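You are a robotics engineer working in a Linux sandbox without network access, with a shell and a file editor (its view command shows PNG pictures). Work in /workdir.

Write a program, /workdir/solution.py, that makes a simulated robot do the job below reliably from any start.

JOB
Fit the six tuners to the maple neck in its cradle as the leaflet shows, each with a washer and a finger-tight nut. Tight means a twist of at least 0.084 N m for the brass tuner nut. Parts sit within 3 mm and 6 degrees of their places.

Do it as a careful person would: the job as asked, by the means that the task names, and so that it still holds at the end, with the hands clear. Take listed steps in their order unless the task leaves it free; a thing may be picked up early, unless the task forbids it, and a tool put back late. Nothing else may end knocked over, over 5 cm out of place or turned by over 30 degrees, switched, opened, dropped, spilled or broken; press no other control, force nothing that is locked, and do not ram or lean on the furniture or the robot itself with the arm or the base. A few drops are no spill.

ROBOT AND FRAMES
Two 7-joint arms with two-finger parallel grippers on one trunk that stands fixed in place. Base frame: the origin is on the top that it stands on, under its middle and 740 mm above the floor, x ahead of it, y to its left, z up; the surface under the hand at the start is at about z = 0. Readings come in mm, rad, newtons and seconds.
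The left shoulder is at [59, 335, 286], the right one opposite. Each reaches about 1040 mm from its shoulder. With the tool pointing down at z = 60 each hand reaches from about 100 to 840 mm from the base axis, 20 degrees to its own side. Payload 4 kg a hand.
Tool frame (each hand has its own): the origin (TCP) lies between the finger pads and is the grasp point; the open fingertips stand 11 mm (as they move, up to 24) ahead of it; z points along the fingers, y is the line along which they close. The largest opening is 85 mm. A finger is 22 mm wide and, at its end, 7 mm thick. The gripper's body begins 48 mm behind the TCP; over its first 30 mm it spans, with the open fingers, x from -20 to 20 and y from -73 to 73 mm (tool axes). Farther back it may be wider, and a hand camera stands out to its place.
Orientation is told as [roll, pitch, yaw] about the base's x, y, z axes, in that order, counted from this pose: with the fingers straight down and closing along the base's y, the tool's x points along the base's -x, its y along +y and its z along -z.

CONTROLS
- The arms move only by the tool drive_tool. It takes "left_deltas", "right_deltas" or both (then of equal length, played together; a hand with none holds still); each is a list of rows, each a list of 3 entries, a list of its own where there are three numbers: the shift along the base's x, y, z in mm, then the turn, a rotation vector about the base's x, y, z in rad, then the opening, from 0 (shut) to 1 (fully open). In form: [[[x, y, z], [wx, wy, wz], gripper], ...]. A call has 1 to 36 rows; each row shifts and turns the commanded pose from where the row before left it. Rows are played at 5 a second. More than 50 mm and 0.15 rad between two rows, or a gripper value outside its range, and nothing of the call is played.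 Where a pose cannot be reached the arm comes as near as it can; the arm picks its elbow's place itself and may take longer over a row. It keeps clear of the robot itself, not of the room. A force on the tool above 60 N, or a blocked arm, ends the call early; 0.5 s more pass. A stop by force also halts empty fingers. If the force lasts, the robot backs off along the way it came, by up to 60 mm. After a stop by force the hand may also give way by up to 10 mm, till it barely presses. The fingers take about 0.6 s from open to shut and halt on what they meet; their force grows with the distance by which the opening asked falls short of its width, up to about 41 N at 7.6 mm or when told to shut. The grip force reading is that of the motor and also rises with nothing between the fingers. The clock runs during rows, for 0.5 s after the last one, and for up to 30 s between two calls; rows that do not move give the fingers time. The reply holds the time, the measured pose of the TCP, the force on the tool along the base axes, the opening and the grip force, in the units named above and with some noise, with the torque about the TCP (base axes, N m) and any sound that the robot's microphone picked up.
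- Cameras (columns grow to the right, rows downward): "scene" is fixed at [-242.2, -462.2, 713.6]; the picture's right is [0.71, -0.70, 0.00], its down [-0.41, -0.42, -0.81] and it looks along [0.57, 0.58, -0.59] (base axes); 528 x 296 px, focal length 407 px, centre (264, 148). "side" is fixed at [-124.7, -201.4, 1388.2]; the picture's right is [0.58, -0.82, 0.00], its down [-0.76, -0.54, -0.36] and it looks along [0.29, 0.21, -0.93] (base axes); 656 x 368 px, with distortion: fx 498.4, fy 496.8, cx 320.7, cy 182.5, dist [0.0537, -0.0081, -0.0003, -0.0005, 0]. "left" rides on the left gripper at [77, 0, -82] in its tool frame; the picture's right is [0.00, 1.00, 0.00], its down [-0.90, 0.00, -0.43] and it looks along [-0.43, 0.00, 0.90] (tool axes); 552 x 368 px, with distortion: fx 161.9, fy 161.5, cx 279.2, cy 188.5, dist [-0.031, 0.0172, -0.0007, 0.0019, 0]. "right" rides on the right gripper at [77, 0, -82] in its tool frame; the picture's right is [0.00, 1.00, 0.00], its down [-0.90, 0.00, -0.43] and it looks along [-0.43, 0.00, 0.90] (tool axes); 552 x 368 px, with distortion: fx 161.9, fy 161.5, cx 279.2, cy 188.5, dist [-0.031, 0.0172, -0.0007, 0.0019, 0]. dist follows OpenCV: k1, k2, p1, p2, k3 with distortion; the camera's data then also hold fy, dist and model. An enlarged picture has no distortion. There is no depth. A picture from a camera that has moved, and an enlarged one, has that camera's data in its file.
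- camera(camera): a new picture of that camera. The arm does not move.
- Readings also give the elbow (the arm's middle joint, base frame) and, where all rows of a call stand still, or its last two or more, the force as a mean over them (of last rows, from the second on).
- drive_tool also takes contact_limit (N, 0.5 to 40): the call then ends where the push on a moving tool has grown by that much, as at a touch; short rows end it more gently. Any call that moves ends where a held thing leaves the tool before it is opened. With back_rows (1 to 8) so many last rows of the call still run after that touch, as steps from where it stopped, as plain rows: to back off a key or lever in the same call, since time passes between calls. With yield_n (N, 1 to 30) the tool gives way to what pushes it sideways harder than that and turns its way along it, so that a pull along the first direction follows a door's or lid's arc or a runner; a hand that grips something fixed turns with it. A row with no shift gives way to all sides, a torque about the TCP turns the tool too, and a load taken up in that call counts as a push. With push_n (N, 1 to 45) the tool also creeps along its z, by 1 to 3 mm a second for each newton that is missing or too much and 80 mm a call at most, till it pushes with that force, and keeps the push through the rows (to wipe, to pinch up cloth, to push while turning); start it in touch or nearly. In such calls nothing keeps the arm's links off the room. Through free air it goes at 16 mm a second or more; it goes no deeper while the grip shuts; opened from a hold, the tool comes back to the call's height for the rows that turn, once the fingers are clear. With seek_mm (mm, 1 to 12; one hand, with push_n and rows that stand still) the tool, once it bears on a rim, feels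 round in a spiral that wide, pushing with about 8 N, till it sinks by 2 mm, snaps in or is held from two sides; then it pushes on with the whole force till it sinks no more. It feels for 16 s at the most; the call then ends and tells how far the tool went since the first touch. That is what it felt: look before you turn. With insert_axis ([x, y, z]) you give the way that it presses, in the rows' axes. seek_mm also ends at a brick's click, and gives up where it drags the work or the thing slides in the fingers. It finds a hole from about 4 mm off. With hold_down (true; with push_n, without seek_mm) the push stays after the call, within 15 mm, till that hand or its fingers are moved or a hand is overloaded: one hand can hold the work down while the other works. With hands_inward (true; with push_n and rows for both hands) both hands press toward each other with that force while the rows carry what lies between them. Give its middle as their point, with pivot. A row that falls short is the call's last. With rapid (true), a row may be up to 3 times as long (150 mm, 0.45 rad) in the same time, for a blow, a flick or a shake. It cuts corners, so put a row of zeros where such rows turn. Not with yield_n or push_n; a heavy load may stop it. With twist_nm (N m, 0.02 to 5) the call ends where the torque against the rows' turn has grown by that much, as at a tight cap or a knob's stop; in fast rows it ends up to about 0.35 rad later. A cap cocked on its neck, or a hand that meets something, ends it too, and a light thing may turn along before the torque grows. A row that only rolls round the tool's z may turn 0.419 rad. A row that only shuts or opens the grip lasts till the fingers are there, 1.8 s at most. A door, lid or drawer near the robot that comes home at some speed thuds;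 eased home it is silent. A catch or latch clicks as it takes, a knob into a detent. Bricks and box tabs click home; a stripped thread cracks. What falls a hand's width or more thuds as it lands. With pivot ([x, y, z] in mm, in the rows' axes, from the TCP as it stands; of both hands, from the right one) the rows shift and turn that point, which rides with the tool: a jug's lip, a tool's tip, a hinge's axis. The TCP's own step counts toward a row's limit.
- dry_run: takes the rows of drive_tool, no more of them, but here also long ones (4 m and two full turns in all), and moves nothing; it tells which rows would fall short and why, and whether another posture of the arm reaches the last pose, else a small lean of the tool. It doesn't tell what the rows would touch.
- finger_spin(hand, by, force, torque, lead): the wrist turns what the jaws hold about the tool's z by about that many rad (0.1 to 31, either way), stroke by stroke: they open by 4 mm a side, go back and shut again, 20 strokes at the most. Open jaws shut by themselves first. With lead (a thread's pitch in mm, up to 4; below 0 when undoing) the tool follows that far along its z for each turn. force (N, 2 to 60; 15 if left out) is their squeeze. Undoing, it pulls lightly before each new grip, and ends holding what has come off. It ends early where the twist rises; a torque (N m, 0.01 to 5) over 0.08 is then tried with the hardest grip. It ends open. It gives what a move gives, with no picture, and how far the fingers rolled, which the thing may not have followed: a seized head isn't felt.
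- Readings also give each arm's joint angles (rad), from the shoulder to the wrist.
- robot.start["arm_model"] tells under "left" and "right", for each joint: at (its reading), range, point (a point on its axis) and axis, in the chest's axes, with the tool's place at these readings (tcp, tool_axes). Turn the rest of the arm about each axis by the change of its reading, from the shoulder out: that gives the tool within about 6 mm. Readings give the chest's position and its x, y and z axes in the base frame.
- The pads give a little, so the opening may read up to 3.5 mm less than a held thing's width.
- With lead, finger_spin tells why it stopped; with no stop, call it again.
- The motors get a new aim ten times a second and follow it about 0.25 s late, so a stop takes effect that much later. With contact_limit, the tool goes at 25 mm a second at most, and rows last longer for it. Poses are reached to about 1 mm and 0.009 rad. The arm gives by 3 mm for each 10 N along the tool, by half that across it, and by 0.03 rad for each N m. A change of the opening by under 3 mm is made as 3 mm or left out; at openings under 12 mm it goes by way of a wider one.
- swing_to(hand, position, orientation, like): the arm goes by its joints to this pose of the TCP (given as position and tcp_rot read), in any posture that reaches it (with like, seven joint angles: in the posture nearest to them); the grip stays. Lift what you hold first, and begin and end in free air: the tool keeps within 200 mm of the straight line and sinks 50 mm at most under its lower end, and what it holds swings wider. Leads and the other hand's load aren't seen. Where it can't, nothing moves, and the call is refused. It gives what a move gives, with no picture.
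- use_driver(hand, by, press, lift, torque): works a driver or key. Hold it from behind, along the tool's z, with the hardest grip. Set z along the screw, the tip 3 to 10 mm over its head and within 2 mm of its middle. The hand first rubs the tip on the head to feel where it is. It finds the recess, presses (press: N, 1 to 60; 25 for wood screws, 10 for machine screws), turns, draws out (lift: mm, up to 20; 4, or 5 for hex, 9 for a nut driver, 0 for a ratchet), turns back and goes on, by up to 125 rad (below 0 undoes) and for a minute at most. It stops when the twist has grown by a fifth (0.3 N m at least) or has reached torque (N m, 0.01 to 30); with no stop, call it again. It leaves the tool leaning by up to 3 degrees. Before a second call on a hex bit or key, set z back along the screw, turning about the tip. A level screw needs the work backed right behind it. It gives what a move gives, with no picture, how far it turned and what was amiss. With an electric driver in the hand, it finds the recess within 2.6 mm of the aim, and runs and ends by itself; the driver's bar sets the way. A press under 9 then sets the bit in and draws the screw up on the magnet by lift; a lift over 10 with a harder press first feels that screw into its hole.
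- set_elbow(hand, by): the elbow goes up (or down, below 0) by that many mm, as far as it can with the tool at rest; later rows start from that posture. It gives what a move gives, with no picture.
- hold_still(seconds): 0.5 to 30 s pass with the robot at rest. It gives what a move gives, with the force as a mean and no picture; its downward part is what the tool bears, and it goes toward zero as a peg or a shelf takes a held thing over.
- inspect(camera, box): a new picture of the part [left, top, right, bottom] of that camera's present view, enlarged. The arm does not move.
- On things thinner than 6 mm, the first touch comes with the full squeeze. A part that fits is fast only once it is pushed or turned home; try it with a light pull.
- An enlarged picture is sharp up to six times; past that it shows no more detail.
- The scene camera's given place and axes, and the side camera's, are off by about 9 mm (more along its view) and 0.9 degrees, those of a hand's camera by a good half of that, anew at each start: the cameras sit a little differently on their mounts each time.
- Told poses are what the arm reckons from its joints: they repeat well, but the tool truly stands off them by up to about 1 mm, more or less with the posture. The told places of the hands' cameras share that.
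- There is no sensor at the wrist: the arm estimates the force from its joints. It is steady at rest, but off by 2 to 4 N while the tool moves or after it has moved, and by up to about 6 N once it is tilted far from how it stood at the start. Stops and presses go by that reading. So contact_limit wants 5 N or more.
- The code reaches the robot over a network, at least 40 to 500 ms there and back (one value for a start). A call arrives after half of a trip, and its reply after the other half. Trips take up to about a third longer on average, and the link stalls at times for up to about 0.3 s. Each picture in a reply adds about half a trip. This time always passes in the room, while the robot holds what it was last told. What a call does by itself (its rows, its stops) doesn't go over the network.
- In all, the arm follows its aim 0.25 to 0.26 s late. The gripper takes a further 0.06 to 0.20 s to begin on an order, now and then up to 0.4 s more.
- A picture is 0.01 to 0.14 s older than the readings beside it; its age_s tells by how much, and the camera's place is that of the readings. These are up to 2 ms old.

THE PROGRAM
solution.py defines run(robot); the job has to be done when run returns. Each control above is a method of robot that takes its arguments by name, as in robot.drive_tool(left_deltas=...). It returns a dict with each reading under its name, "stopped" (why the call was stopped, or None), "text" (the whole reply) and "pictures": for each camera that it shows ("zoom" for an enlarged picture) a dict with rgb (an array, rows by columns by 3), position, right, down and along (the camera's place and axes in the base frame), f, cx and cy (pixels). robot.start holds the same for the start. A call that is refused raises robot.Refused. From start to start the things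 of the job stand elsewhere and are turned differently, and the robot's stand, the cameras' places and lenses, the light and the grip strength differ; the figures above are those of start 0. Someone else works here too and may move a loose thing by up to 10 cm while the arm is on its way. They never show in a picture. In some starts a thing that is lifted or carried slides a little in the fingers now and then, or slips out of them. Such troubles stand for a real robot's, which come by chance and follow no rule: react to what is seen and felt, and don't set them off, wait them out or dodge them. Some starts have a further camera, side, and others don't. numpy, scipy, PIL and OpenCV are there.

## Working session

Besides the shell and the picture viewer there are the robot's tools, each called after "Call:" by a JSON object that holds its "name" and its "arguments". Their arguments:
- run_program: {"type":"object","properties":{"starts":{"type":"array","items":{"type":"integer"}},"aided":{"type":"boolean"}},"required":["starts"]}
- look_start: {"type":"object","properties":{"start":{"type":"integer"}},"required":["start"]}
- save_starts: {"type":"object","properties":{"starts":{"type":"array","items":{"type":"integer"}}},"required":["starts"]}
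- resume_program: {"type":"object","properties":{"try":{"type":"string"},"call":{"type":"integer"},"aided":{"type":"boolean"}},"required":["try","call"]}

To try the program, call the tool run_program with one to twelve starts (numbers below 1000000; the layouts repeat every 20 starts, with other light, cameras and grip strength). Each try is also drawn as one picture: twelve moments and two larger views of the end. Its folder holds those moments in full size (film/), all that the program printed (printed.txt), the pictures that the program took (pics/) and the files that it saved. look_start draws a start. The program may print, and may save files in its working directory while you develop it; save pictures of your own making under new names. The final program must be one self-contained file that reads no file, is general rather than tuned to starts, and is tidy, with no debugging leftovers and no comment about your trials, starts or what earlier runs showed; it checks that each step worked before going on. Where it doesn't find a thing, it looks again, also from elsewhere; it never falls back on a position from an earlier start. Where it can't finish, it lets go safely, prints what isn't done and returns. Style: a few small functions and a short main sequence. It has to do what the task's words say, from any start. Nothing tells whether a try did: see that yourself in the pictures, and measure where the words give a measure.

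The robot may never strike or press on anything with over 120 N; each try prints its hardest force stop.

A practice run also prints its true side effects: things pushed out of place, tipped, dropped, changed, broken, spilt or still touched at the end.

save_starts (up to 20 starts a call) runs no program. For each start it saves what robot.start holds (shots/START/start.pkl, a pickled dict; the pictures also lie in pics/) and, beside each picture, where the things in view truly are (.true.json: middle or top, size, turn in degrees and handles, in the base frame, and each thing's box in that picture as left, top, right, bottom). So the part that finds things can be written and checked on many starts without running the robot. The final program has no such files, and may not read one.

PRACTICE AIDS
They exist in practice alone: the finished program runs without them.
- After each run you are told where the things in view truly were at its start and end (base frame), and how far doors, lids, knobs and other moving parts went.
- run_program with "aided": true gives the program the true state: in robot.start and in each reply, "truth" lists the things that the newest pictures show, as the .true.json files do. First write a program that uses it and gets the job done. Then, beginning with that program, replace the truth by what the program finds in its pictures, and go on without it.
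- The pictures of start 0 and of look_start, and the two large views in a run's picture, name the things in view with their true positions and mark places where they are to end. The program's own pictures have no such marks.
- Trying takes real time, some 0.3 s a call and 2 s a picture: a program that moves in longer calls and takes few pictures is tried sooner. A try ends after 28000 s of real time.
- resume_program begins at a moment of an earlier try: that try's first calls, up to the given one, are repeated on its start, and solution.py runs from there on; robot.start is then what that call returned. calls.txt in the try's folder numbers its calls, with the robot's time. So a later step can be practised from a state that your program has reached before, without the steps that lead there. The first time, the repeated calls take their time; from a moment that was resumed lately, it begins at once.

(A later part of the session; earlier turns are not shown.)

```bash
cd /workdir; grep -n -A45 '^neck ' runs/039_start12/log.txt | cut -c1-260 | head -70; cat dev/show.py | cut -c1-220; cat dev/calls.py | cut -c1-220
```

```text
54:neck 0.85 [431.82 314.59  15.61   0.08   0.     0.  ] [-1.84  0.7   1.11 -0.08  0.    0.  ]
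55-   grips [   0.   -117.14   17.39  -90.     20.      0.  ] [  -0.   -400.     14.89   90.     -0.      0.  ]
56-   nest 0.73 [0.8  0.1  0.85 0.04 0.   0.  ]
57-   neck near 0.88 [ 0.65 -0.13 -0.14  0.07  0.    0.  ]
58-   widths 43.5 52.0
59-   in hand 0.81 [-0.99 -1.17 -5.91  0.16 -0.19 -0.27]
60-   down [-1.05 -0.1  33.66  0.24  0.24 -0.1 ]
61-   in hand 0.84 [-1.32 -1.11 -4.26  0.34 -0.16  0.42]
62-   down [ 0.78 -0.25 34.43 -0.18 -0.11  0.31]
63-   in hand 0.84 [-1.31 -1.03 -3.79  0.27  0.    0.77]
64-   down [-0.59  0.11 32.06  0.02  0.16 -0.2 ]
65-   in hand 0.80 [-1.5  -0.99 -1.63  0.28  0.02  1.88]
66-   down [ 0.45 -0.02 32.45  0.01 -0.25 -0.41]
67-   in hand 0.69 [-1.49 -1.06  0.04  0.31  0.02  1.42]
68-   down [ 0.14  0.11 32.35 -0.11  0.02  0.33]
69-Setback: the neck does not go over the posts.
70-# 223 493.7
71-count: nest 0.70 [(1, -1), (1, 0), (1, 1), (-1, 0)] 0
72-   hunt 0.64 [228.48 257.74  16.73  -0.91   0.27   0.24] 0.67 [228.51 255.89  16.11   0.25   0.6    0.12]
73-#241 drive_tool {'left_deltas': 25} t 537.4 ('l', [91.1, 246.7, 200.3], [0.005, -0.487, 2.585], 'F', [0.4, -0.5, -1.1], 'T', [0.1, 0.07, 0.04], 'w', 85.2, 0.0) ["left hand out of reach, approached as far as the arm can: row 23 (row 23: the arm would meet th
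74-UNWIND [1.098, 0.016, 0.314, 2.389, -0.122, 1.216, -0.157]
75-    [0.583, -0.436, 1.613, 1.41, 0.457, 1.428, -0.358] 0.5954073389976337
76-    [0.059, -0.213, 1.201, 1.412, 0.326, 1.4, -0.258] 0.34478088736836426
77-    [-0.387, -0.021, 0.826, 1.408, 0.229, 1.388, -0.18] 0.43747806315657023
78-    [-0.88, 0.192, 0.431, 1.407, 0.11, 1.367, -0.084] 0.7616132296534911
79-    [-1.374, 0.401, 0.035, 1.398, -0.014, 1.353, 0.012] 0.5943288410125452
80-#250 drive_tool {'left_deltas': 24} t 577.2 ('l', [100.4, 278.6, 202.0], [0.005, -0.506, 2.423], 'F', [-0.4, 0.0, 1.0], 'T', [-0.09, -0.35, -0.16], 'w', 85.2, 0.0) ["left hand out of reach, approached as far as the arm can: row 22 (row 22: the arm would mee
81-#251 drive_tool {'left_deltas': 1} t 578.2 ('l', [100.4, 278.6, 202.0], [0.005, -0.506, 2.423], 'F', [-0.4, 0.0, 1.3], 'T', [-0.1, -0.36, -0.16], 'w', 85.2, 0.0) ["left hand out of reach, approached as far as the arm can: row 1 (row 1: the arm would meet th
82-#252 drive_tool {'left_deltas': 1} t 579.2 ('l', [100.4, 278.6, 202.0], [0.005, -0.506, 2.423], 'F', [-0.2, 0.1, 1.3], 'T', [-0.12, -0.32, -0.15], 'w', 85.2, 0.2) ["left hand out of reach, approached as far as the arm can: row 1 (row 1: the arm would meet t
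83-   hunt 0.48 [415.02 233.75   8.22  -3.19 -82.49  89.8 ]
84-   hunt 0.50 [ 466.03  221.83   22.71  177.95  -87.86 -178.44]
85-   hunt 0.48 [464.21 227.33   8.81 -91.14  -1.53  89.33]
86-#326 drive_tool {'left_deltas': 32} t 863.0 ('l', [-42.1, 75.4, 198.8], [0.007, 0.003, -1.281], 'F', [-0.1, 0.8, 0.6], 'T', [-0.21, -0.01, -0.08], 'w', 85.2, 0.0) ["left hand out of reach, approached as far as the arm can: row 17 (row 17: the arm would meet
87-UNWIND [1.311, 0.119, -0.695, 2.155, 0.099, 0.904, 2.358]
88-    [-1.096, 0.473, 0.501, 1.41, -0.23, 1.379, 0.202] 0.5613934227444204
89-    [-1.374, 0.4, 0.031, 1.398, -0.009, 1.353, 0.005] 0.6696023508516795
90-#349 drive_tool {'left_deltas': 23} t 971.1 ('l', [13.7, 74.7, 199.8], [-0.003, 0.002, -0.244], 'F', [0.1, 0.7, 0.8], 'T', [-0.16, 0.19, 0.12], 'w', 85.2, 0.1) ["left hand out of reach, approached as far as the arm can: row 8 (row 8: the arm would meet the 
91-UNWIND [0.562, 0.201, -1.321, 2.189, 0.246, 0.913, 1.356]
92-    [-1.374, 0.394, 0.035, 1.408, -0.014, 1.342, 0.01] 0.563294398667183
93-#356 drive_tool {'left_deltas': 30} t 1087.6 ('l', [0.2, 77.4, 214.3], [-0.002, -0.012, -0.08], 'F', [0.9, 0.3, -0.4], 'T', [-0.04, 0.3, 0.04], 'w', 85.2, 0.1) ["left hand out of reach, approached as far as the arm can: row 17 (row 17: the arm would meet th
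94-   hunt 0.49 [ -8.32 729.64   9.8   -2.58   4.38 -82.1 ]
95-#379 drive_tool {'left_deltas': 28} t 1192.6 ('l', [14.0, 73.3, 200.4], [-0.004, 0.002, 1.217], 'F', [1.2, 0.3, 1.1], 'T', [-0.15, 0.34, 0.01], 'w', 85.2, 0.0) ["left hand out of reach, approached as far as the arm can: row 12 (row 12: the arm would meet th
96-UNWIND [0.733, 0.122, -1.086, 2.187, 0.143, 0.899, 0.019]
97-    [-1.236, 0.424, 0.255, 1.405, -0.11, 1.342, 0.106] 0.4900268324255915
98-    [-1.368, 0.401, 0.037, 1.398, -0.01, 1.354, 0.01] 0.7639065370313967
99-#387 drive_tool {'left_deltas': 30} t 1246.0 ('l', [6.8, 77.0, 213.6], [0.0, 0.007, 1.272], 'F', [2.0, 0.8, 0.5], 'T', [-0.08, 0.4, 0.12], 'w', 85.2, 0.0) ["left hand out of reach, approached as far as the arm can: row 17 (row 17: the arm would meet the rob
from core import *
# show.py RUN cols scale least [call numbers or a-b]
run=sys.argv[1]; sel=set()
for a in sys.argv[5:]:
    sel|=set(range(int(a.split('-')[0]),int(a.split('-')[-1])+1))
mont([overlay(v,float(sys.argv[4]),float(sys.argv[3])) for v in views(run) if not sel or v.n in sel],'/workdir/view/a.png',int(sys.argv[2]),1)
import pickle,sys,numpy as np
np.set_printoptions(precision=2,suppress=True,linewidth=200)
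C=pickle.load(open(f'/workdir/runs/{sys.argv[1]}/calls.pkl','rb')); h=sys.argv[2]
a,b=map(int,sys.argv[3].split('-'))
for i,(n,k,r) in enumerate(C,1):
    if a<=i<=b and n not in('inspect','dry_run'):
        d=k.get(h+'_deltas')
        s=(len(d),np.sum([x[0] for x in d],0),np.sum([x[1] for x in d],0),round(d[-1][2]*85,1)) if d else ()
        print(i,n[:5],*s,*[f'{a}={b}' for a,b in k.items() if 'deltas' not in a],'|t',r['t'],*r[h+'_position'],'yaw',r[h+'_tcp_rot'][2],'F',*r[h+'_force'],'Tz',r[h+'_torque'][2],'w',r[h+'_gripper_width'],r[h+'_finger_for
```

```bash
cd /workdir; python3 dev/calls.py 039_start12 left 190-224 | cut -c1-200; echo; python3 dev/calls.py 039_start12 right 194-212 | cut -c1-200; cd dev; python3 show.py 039_start12 3 1 0.4 190-228
```

```text
190 drive 1 [-0.69 -1.19  1.09] [-0.   -0.    0.01] 85.0 |t 442.7 206.3 179.2 97.4 yaw -1.564 F 0.5 0.1 1.2 Tz -0.12 w 85.2 0.0 
192 drive 9 [225.46  17.54  14.61] [ 0. -0. -0.] 85.0 |t 445.8 432.3 197.2 111.9 yaw -1.564 F -0.6 -0.2 0.8 Tz -0.1 w 85.2 0.0 
193 drive 1 [  0.   0. -34.] [-0. -0.  0.] 85.0 |t 446.9 431.8 197.2 78.0 yaw -1.564 F -0.1 0.5 1.3 Tz -0.08 w 85.2 0.0 
194 drive |t 454.1 431.8 197.3 78.4 yaw -1.564 F 0.1 0.6 1.0 Tz -0.07 w 85.2 0.0 
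195 drive |t 455.1 431.7 197.0 78.4 yaw -1.564 F 0.0 0.4 1.1 Tz -0.08 w 85.2 0.0 
197 drive 1 [  0.8   -0.13 -15.14] [ 0. -0.  0.] 85.0 |t 456.7 432.4 196.4 62.4 yaw -1.564 F -0.3 0.3 0.9 Tz -0.13 w 85.2 0.1 
198 drive |t 457.7 432.4 196.3 62.9 yaw -1.564 F 0.2 0.3 0.9 Tz -0.11 w 85.2 0.0 
199 drive 7 [  0.   0. -30.] [0. 0. 0.] 85.0 contact_limit=10 |t 459.9 432.0 196.9 32.4 yaw -1.564 F 0.5 -1.1 3.1 Tz 0.04 w 85.2 0.1 
200 drive 1 [0. 0. 0.] [0. 0. 0.] 0.0 |t 461.8 432.4 197.0 32.5 yaw -1.562 F 0.4 -1.7 4.5 Tz 0.14 w 43.5 42.6 
201 drive 3 [ 0.    0.   63.47] [-0.  0.  0.] 0.0 |t 463.2 432.3 196.7 96.7 yaw -1.564 F 1.3 -1.2 -2.8 Tz 0.03 w 43.5 42.5 
202 drive 10 [-226.15  -17.73    0.59] [-0.01 -0.    0.  ] 0.0 |t 466.0 206.1 179.1 97.5 yaw -1.56 F 2.7 1.5 -1.5 Tz 0.14 w 43.5 42.8 
204 drive 1 [0.73 1.07 2.36] [ 0.  0. -0.] 0.0 |t 467.6 206.7 180.3 99.8 yaw -1.564 F 1.3 1.4 -1.4 Tz -0.2 w 43.5 42.6 
205 drive 12 [  0.     0.   -16.65] [ 0. -0. -0.] 0.0 contact_limit=12 |t 469.7 206.9 180.6 96.5 yaw -1.565 F -0.8 1.9 -0.2 Tz -0.4 w 43.5 42.7 stopped in row 7 (left hand): the force on the tool chan
206 drive 2 [0.   0.   5.99] [-0.  0.  0.] 0.0 |t 471.0 207.0 180.4 102.3 yaw -1.564 F 1.0 3.1 -0.7 Tz -0.03 w 43.5 42.7 
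208 drive 1 [ 1.02  0.27 -3.44] [-0.01 -0.   -0.01] 0.0 |t 472.5 208.1 180.6 99.3 yaw -1.571 F 0.9 2.9 -1.3 Tz -0.1 w 43.5 42.9 
209 drive 12 [  0.     0.   -16.65] [ 0.  0. -0.] 0.0 contact_limit=12 |t 474.5 208.3 180.5 96.2 yaw -1.573 F 1.1 1.3 -0.6 Tz -0.07 w 43.5 42.8 stopped in row 6 (left hand): the force on the tool chan
210 drive 2 [ 0.   -0.    5.22] [-0.  0.  0.] 0.0 |t 475.8 208.3 181.0 101.2 yaw -1.57 F -0.7 3.5 -2.8 Tz -0.44 w 43.5 42.5 
212 drive 1 [-0.91  1.12 -2.15] [-0.01 -0.    0.  ] 0.0 |t 477.2 207.5 181.8 99.1 yaw -1.567 F 0.2 1.9 -1.2 Tz -0.17 w 43.5 42.7 
213 drive 12 [  0.     0.   -16.65] [ 0.  0. -0.] 0.0 contact_limit=12 |t 479.5 206.9 181.8 95.1 yaw -1.569 F 0.7 2.1 -1.7 Tz -0.06 w 43.5 42.8 stopped in row 7 (left hand): the force on the tool chan
214 drive 2 [ 0.   -0.    7.59] [0. 0. 0.] 0.0 |t 480.8 207.2 181.8 102.1 yaw -1.567 F -0.6 2.5 -1.3 Tz -0.34 w 43.5 42.8 
216 drive 1 [ 0.64 -1.25 -3.32] [-0.02 -0.   -0.  ] 0.0 |t 482.3 207.9 180.4 98.9 yaw -1.566 F -0.1 3.1 -1.6 Tz -0.15 w 43.5 42.9 
217 drive 12 [  0.     0.   -16.65] [ 0. -0. -0.] 0.0 contact_limit=12 |t 484.4 207.9 180.7 96.0 yaw -1.567 F -0.3 1.8 0.6 Tz -0.18 w 43.5 43.1 stopped in row 6 (left hand): the force on the tool chan
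218 drive 2 [-0.    0.    7.21] [ 0.  0. -0.] 0.0 |t 485.6 208.1 180.6 102.9 yaw -1.568 F -0.3 1.2 -2.3 Tz -0.31 w 43.5 43.2 
220 drive 1 [-1.13  0.4  -6.44] [ 0.02  0.   -0.  ] 0.0 |t 487.2 206.5 181.3 96.7 yaw -1.571 F 0.2 2.4 -1.4 Tz -0.12 w 43.5 43.0 
221 drive 12 [  0.     0.   -16.65] [ 0.  0. -0.] 0.0 contact_limit=12 |t 489.5 206.7 181.1 91.8 yaw -1.571 F 0.7 1.8 -0.9 Tz -0.19 w 43.5 42.5 stopped in row 7 (left hand): the force on the tool chan
222 drive 2 [0.  0.  7.3] [-0. -0.  0.] 0.0 |t 490.7 206.7 181.1 98.8 yaw -1.569 F 0.5 2.2 -2.6 Tz -0.35 w 43.5 42.7 
223 drive 10 [226.07  16.23  -2.76] [0.02 0.   0.  ] 0.0 |t 493.7 433.1 197.1 95.8 yaw -1.571 F -0.9 1.8 -0.7 Tz -0.48 w 43.5 43.1 
224 drive 19 [  0.     0.   -56.42] [0. 0. 0.] 0.0 contact_limit=8 |t 497.4 432.6 197.4 56.7 yaw -1.562 F 0.1 2.2 -1.8 Tz -0.34 w 43.5 42.5 stopped in row 15 (right hand): the force on the tool change

194 drive 29 [ 232.88  543.78 -118.  ] [-0.    0.   -0.44] 85.0 |t 454.1 431.8 -84.8 110.5 yaw 1.578 F -0.8 -0.5 0.9 Tz -0.2 w 85.2 0.1 
195 drive 1 [  0.     0.   -36.51] [ 0. -0.  0.] 85.0 |t 455.1 432.4 -85.5 74.7 yaw 1.576 F -0.7 0.4 1.8 Tz 0.16 w 85.2 0.0 
197 drive |t 456.7 432.2 -85.4 75.0 yaw 1.576 F -0.8 0.5 1.9 Tz 0.14 w 85.2 0.1 
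198 drive 1 [  1.15  -0.12 -15.14] [0. 0. 0.] 85.0 |t 457.7 433.3 -85.8 60.0 yaw 1.578 F 0.2 -1.3 0.6 Tz 0.09 w 85.2 0.0 
199 drive 7 [  0.   0. -30.] [0. 0. 0.] 85.0 contact_limit=10 |t 459.9 433.2 -85.7 29.2 yaw 1.576 F -0.9 -0.4 0.1 Tz 0.08 w 85.2 0.1 
200 drive 1 [0. 0. 0.] [0. 0. 0.] 0.0 |t 461.8 433.4 -85.5 29.5 yaw 1.576 F -0.7 -0.3 -0.5 Tz -0.25 w 52.0 42.5 
201 drive 3 [ 0.    0.   63.47] [ 0.  0. -0.] 0.0 |t 463.2 433.1 -85.7 93.3 yaw 1.576 F -1.0 1.6 -1.6 Tz -0.14 w 52.0 42.3 
202 drive 10 [-225.15  -17.74    2.02] [-0.01 -0.    0.  ] 0.0 |t 466.0 207.9 -104.3 94.8 yaw 1.578 F -3.3 -2.2 -1.8 Tz 0.09 w 52.0 42.7 
204 drive 1 [-0.08  1.07  1.02] [ 0.  0. -0.] 0.0 |t 467.6 208.1 -103.5 96.4 yaw 1.576 F 0.3 -2.6 -2.8 Tz -0.37 w 52.0 42.0 
205 drive 12 [  0.     0.   -16.65] [ 0. -0. -0.] 0.0 contact_limit=12 |t 469.7 208.8 -103.0 87.8 yaw 1.576 F 1.3 -2.4 -2.1 Tz -0.11 w 52.0 43.0 stopped in row 7 (left hand): the force on the tool cha
206 drive 2 [0.   0.   5.99] [-0.  0.  0.] 0.0 |t 471.0 208.7 -103.2 94.0 yaw 1.578 F -2.1 -1.1 -1.9 Tz -0.09 w 52.0 42.4 
208 drive 1 [-1.    0.19 -0.51] [-0.01 -0.   -0.01] 0.0 |t 472.5 207.7 -102.9 93.4 yaw 1.569 F -1.3 -2.6 -2.1 Tz 0.06 w 52.0 42.5 
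209 drive 12 [  0.     0.   -16.65] [ 0. -0.  0.] 0.0 contact_limit=12 |t 474.5 207.4 -103.0 85.5 yaw 1.568 F -0.6 -2.1 -2.7 Tz -0.3 w 52.0 42.5 stopped in row 6 (left hand): the force on the tool cha
210 drive 2 [ 0.   -0.    5.22] [ 0. -0.  0.] 0.0 |t 475.8 207.6 -102.8 91.1 yaw 1.568 F 0.7 -1.6 -1.4 Tz -0.01 w 52.0 42.1 
212 drive 1 [0.32 1.01 1.09] [-0.01 -0.    0.  ] 0.0 |t 477.2 207.7 -101.8 92.3 yaw 1.573 F 0.0 -1.5 -2.8 Tz -0.05 w 52.0 42.2 
```

View /workdir/view/a.png

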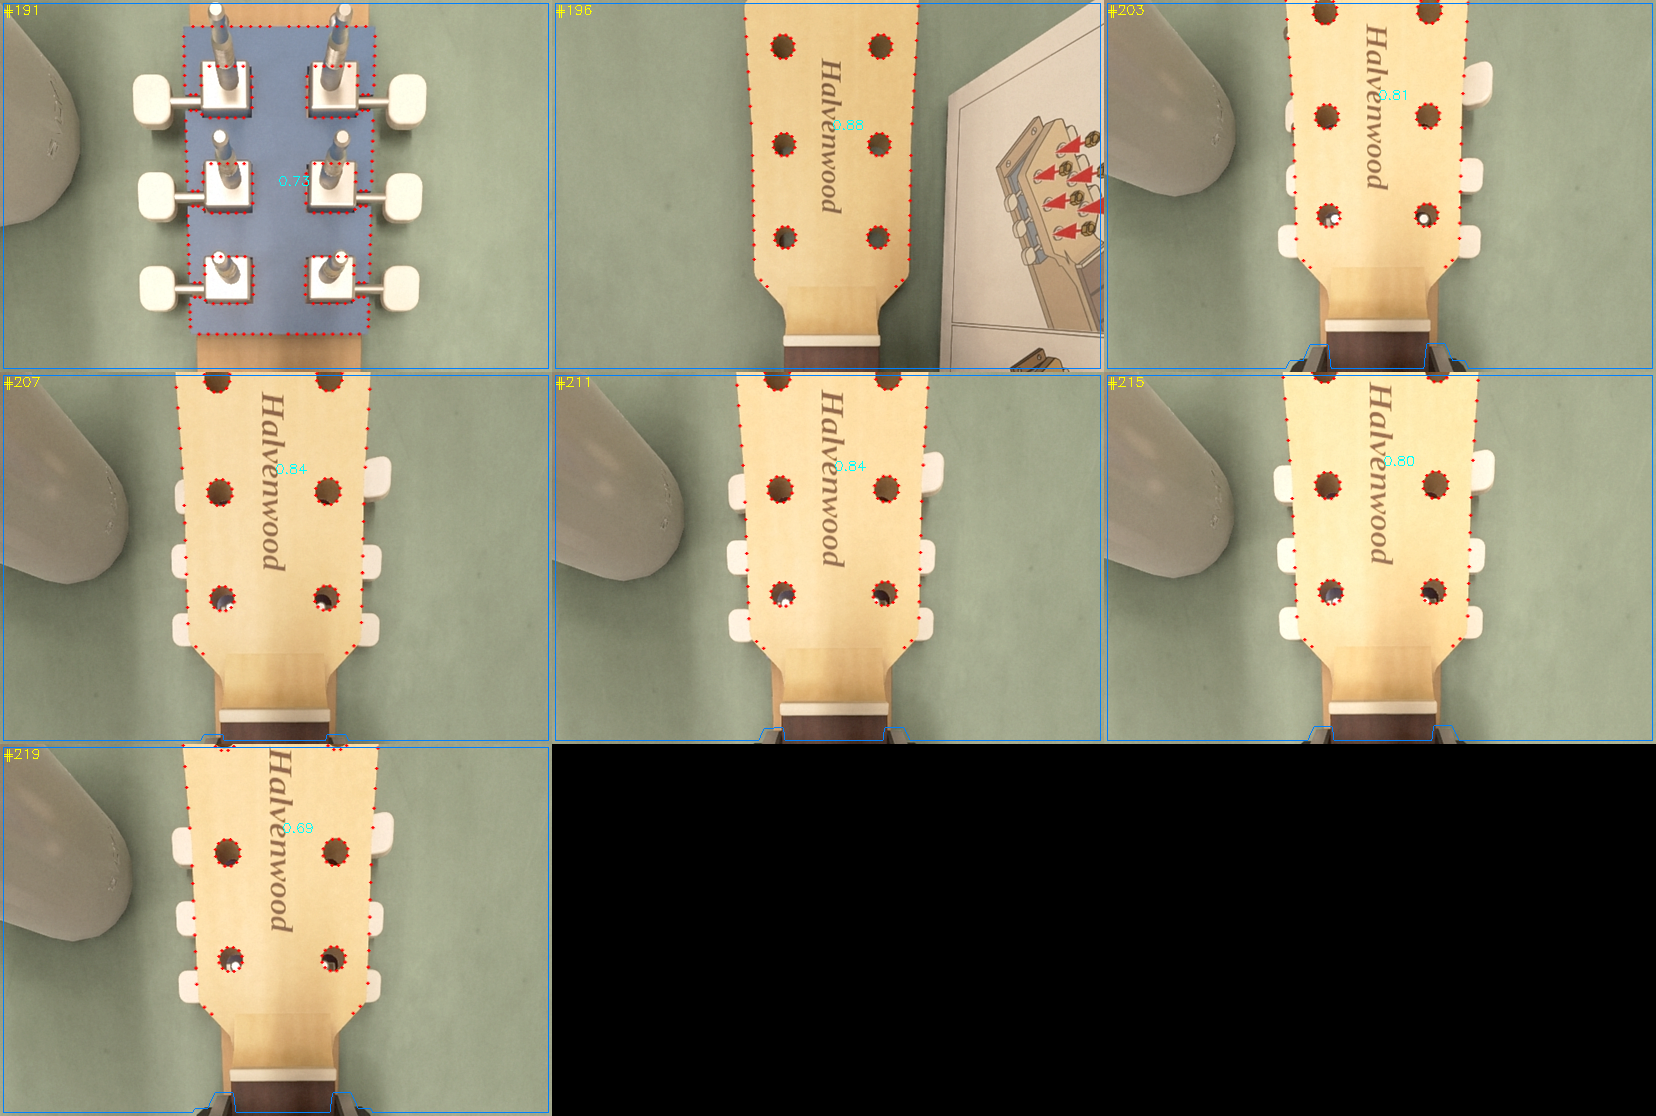

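```bash
cd /workdir; for s in 0 6 9 13 16; do echo == $s; ls runs/039_start$s | tr '\n' ' '; tail -n 2 runs/039_start$s/calls.txt 2>/dev/null; cat runs/039_start$s/printed.txt 2>/dev/null | tail -3 | cut -c1-200; done; grep -A6 -h '^neck ' runs/028_start*/log.txt runs/039_start*/log.txt | grep 'grips\|in hand' | cut -c1-130; free -m; df -h /workdir | tail -1
```

```text
== 0
pics printed.txt solution.py state_fit_neck.pkl state_fit_nuts.pkl state_fit_tuners.pkl state_fit_washers.pkl state_get_ready.pkl == 6
pics printed.txt solution.py state_get_ready.pkl == 9
pics printed.txt solution.py state_fit_neck.pkl state_fit_nuts.pkl state_fit_tuners.pkl state_fit_washers.pkl state_get_ready.pkl == 13
pics printed.txt solution.py state_get_ready.pkl == 16
calls.txt film film.png pics printed.txt solution.py state_fit_neck.pkl state_fit_tuners.pkl state_get_ready.pkl 390 616.8 s drive_tool
391 616.8 s inspect
   grips [ -0.  -21.    3.4 -90.   -0.    0. ] [  -0.   -440.     14.89   90.     -0.      0.  ]
   in hand 0.87 [ 0.12 -0.09 -0.05 -0.34  0.27 -0.06]
   grips [ -0.  -21.    3.4 -90.   -0.    0. ] [  -0.   -440.     14.89   90.     -0.      0.  ]
   in hand 0.91 [-0.6  -0.34 -0.41  0.22  0.08 -0.16]
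   grips [ -0.   -19.74   4.31 -90.    -5.     0.  ] [  -0.   -440.     14.89  -90.     -0.      0.  ]
   in hand 0.89 [-0.52 -0.05 -0.34  0.16  0.26 -0.06]
   grips [ -0.  -21.    3.4 -90.   -0.    0. ] [  -0.   -440.     14.89   90.     -0.      0.  ]
   in hand 0.80 [ 0.53  0.04 -0.57 -0.    0.09 -0.64]
   grips [  0.  -23.5   5.1 -90.   10.    0. ] [  -0.   -440.     14.89   90.     -0.      0.  ]
   in hand 0.83 [ 0.18 -0.03 -0.73 -0.25  0.03 -0.25]
   grips [   0.   -117.14   17.39  -90.     20.      0.  ] [  -0.   -440.     14.89   90.     -0.      0.  ]
   in hand 0.80 [ 0.97 -1.   -4.56 -0.28  0.27 -0.56]
   grips [  0.  -23.5   5.1 -90.   10.    0. ] [  -0.   -400.     14.89   90.     -0.      0.  ]
   in hand 0.81 [ 0.5  -0.3  -0.09 -0.25  0.29  0.49]
   grips [   0.   -117.14   17.39  -90.     20.      0.  ] [  -0.   -400.     14.89   90.     -0.      0.  ]
   grips [ -0.  -21.    3.4 -90.   -0.    0. ] [  -0.   -440.     14.89  -90.     -0.      0.  ]
   in hand 0.69 [-0.17 -0.01 -0.4   0.4   0.2  -0.16]
   grips [  0.  -23.5   5.1 -90.   10.    0. ] [   0.   -395.66   16.72   90.     12.      0.  ]
   in hand 0.89 [ 0.71 -0.26 -0.73 -0.26 -0.01 -0.26]
   grips [   0.   -117.14   17.39  -90.     20.      0.  ] [  -0.   -400.     14.89   90.     -0.      0.  ]
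   in hand 0.81 [-0.99 -1.17 -5.91  0.16 -0.19 -0.27]
   grips [   0.   -117.14   17.39  -90.     20.      0.  ] [  -0.   -440.     14.89   90.     -0.      0.  ]
   in hand 0.82 [ 0.25  0.08  0.43 -0.48  0.24  0.47]
   grips [   0.   -117.14   17.39  -90.     20.      0.  ] [  -0.   -400.     14.89   90.     -0.      0.  ]
   in hand 0.82 [ 0.63  0.32  0.07 -0.18 -0.03  0.27]
   grips [  0.  -23.5   5.1 -90.   10.    0. ] [  -0.   -440.     14.89   90.     -0.      0.  ]
   in hand 0.88 [ 0.31  0.02 -0.18  0.01  0.14  0.06]
   grips [   0.   -117.14   17.39  -90.     20.      0.  ] [  -0.   -400.     14.89   90.     -0.      0.  ]
   in hand 0.88 [ 0.45 -0.26 -0.33 -0.09  0.34  0.28]
               total        used        free      shared  buff/cache   available
Mem:            3984         384        3212          13         622        3599
Swap:              0           0           0
/dev/vda        252G  6.2G   76G   8% /
```

```bash
cd /workdir/dev; python3 show.py 039_start12 3 1 0.45 225-238
```

```text
(no output)
```

View /workdir/view/a.png

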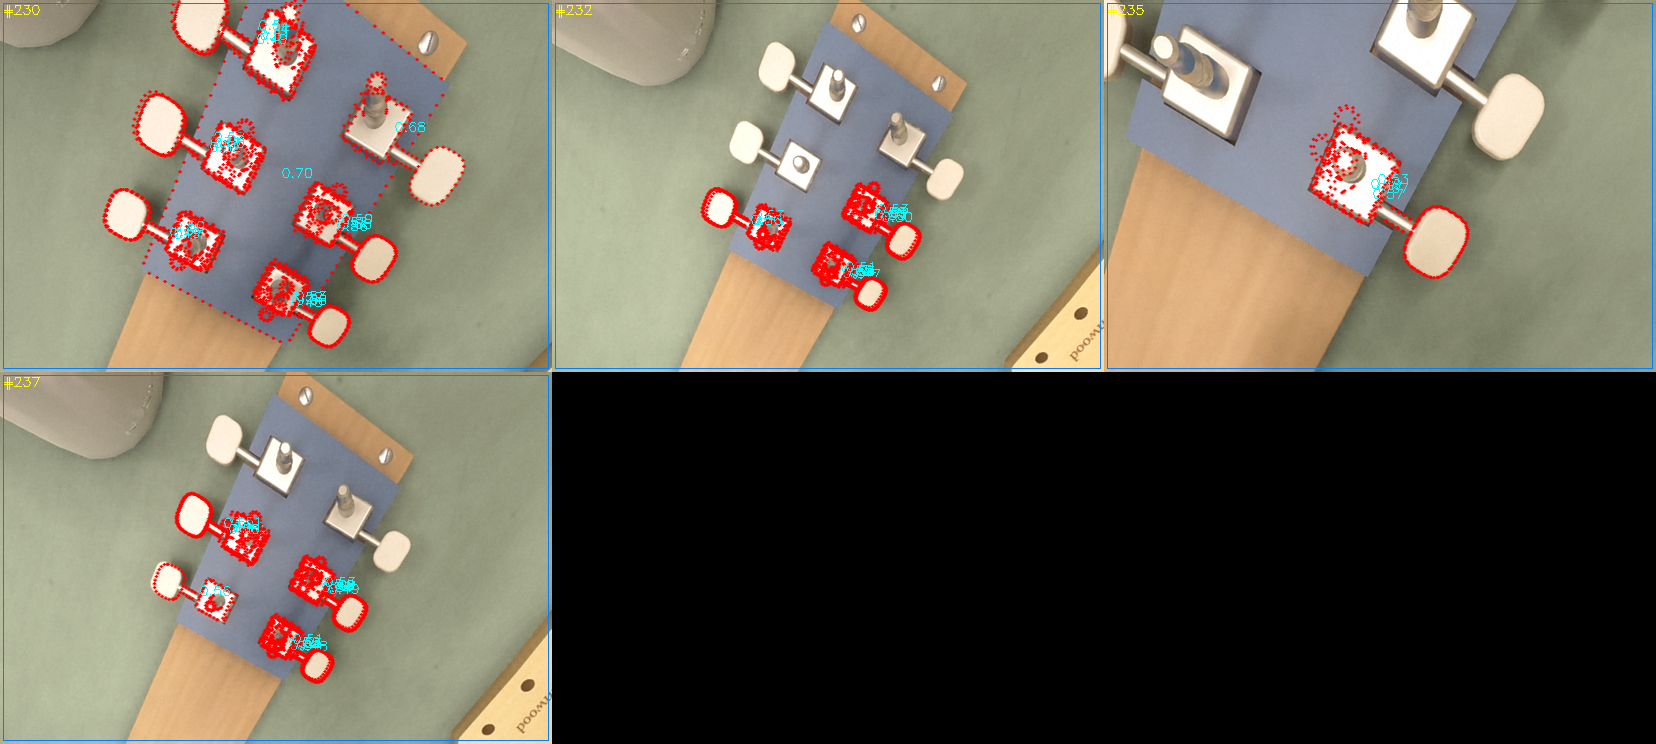

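```bash
cd /workdir; dmesg 2>/dev/null | tail -8 | cut -c1-200; cat /sys/fs/cgroup/memory.events 2>/dev/null; ls -la --time-style=full-iso runs/039_start{0,6,9,13,16} | cut -c24-120; ls -la --time-style=full-iso runs/039_start{3,8,12}/log.txt runs/039_start{3,8,12}/views.pkl| cut -c24-120; tail -n 60 runs/039_start16/calls.txt | tr '\n' ';' | sed 's/ s / /g; s/drive_tool/d/g; s/inspect/i/g'
```

```text
nt  4096 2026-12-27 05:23:31.057476605 +0000 .
nt  4096 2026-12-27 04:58:28.545421689 +0000 ..
nt 36864 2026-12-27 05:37:42.553507726 +0000 .link
nt 12288 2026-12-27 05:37:42.433507722 +0000 pics
nt     0 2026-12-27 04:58:28.791386091 +0000 printed.txt
nt 83908 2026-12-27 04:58:28.461137851 +0000 solution.py
nt  5952 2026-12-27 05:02:54.922528979 +0000 state_fit_neck.pkl
nt  5953 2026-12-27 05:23:31.069476605 +0000 state_fit_nuts.pkl
nt  5952 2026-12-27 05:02:20.449430165 +0000 state_fit_tuners.pkl
nt  5953 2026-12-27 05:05:07.865436284 +0000 state_fit_washers.pkl
nt  6048 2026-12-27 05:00:30.799927779 +0000 state_get_ready.pkl



nt  4096 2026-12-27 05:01:12.925427697 +0000 .
nt  4096 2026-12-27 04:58:28.545421689 +0000 ..
nt 16384 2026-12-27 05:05:44.182907940 +0000 .link
nt  4096 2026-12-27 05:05:44.182414750 +0000 pics
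nt     0 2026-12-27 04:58:28.887893155 +0000 printed.txt
nt 83908 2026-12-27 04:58:28.556843485 +0000 solution.py
nt  6048 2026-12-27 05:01:12.927827298 +0000 state_get_ready.pkl



nt    4096 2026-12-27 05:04:42.369435352 +0000 .
nt    4096 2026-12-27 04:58:28.545421689 +0000 ..
nt    8513 1970-01-01 00:00:00.000000000 +0000 calls.txt
nt    4096 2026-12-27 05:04:42.305435350 +0000 film
nt 1202225 1970-01-01 00:00:00.000000000 +0000 film.png
nt   12288 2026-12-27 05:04:28.692881069 +0000 pics
nt       0 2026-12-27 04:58:11.400822358 +0000 printed.txt
nt   83908 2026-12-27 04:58:11.079147867 +0000 solution.py
nt    5952 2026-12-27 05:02:44.646143791 +0000 state_fit_neck.pkl
nt    5952 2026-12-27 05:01:17.885218692 +0000 state_fit_tuners.pkl
nt    6048 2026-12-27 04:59:49.248517996 +0000 state_get_ready.pkl



nt  4096 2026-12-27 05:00:03.625425164 +0000 .
nt  4096 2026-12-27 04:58:28.545421689 +0000 ..
nt 20480 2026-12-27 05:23:39.105476899 +0000 .link
nt 12288 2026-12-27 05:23:38.954573228 +0000 pics
nt     0 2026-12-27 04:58:12.805421114 +0000 printed.txt
nt 83908 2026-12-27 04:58:12.507458292 +0000 solution.py
nt  6048 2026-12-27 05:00:03.628880788 +0000 state_get_ready.pkl



nt  4096 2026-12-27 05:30:30.325491929 +0000 .
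nt  4096 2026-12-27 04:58:28.545421689 +0000 ..
nt 36864 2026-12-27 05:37:40.657507657 +0000 .link
nt 12288 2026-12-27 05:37:40.629507656 +0000 pics
nt     0 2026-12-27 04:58:12.586969627 +0000 printed.txt
nt 83908 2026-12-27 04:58:12.306150084 +0000 solution.py
nt  5952 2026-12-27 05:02:54.880882391 +0000 state_fit_neck.pkl
nt  5953 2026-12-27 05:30:30.333491929 +0000 state_fit_nuts.pkl
nt  5952 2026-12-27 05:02:21.589430207 +0000 state_fit_tuners.pkl
nt  5953 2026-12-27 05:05:31.107841889 +0000 state_fit_washers.pkl
nt  6048 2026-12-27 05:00:04.594500561 +0000 state_get_ready.pkl
t     18331 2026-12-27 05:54:41.396744978 +0000 runs/039_start12/log.txt
t 134777872 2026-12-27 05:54:41.133544955 +0000 runs/039_start12/views.pkl
t     13589 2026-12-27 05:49:44.728014711 +0000 runs/039_start3/log.txt
t  78289603 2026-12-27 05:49:44.629534118 +0000 runs/039_start3/views.pkl
t     16150 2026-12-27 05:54:26.181847935 +0000 runs/039_start8/log.txt
t  74927973 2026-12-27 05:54:26.013544402 +0000 runs/039_start8/views.pkl
332 544.4 d;333 546.7 d;334 548.9 d;335 549.7 d;336 550.8 d;337 550.9 i;338 552.1 d;339 552.9 d;340 555.3 d;341 557.5 d;342 558.3 d;343 559.4 d;344 559.5 i;345 560.7 d;346 561.5 d;347 563.8 d;348 566.0 d;349 566.7 d;350 568.3 d;351 569.1 d;352 569.1 i;353 569.3 dry_run;354 572.3 d;355 576.2 d;356 577.5 swing_to;357 581.2 d;358 582.4 d;359 582.4 i;360 583.3 d;361 585.6 d;362 587.4 d;363 588.6 d;364 590.1 d;365 591.3 d;366 592.1 d;367 595.8 d;368 596.5 d;369 596.6 i;370 598.1 d;371 598.9 d;372 598.9 i;373 600.4 d;374 601.2 d;375 601.3 i;376 602.8 d;377 603.6 d;378 603.6 i;379 605.1 d;380 606.1 d;381 606.1 i;382 607.5 d;383 608.2 d;384 608.3 i;385 611.6 d;386 611.7 i;387 613.6 d;388 614.4 d;389 614.4 i;390 616.8 d;391 616.8 i;
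```

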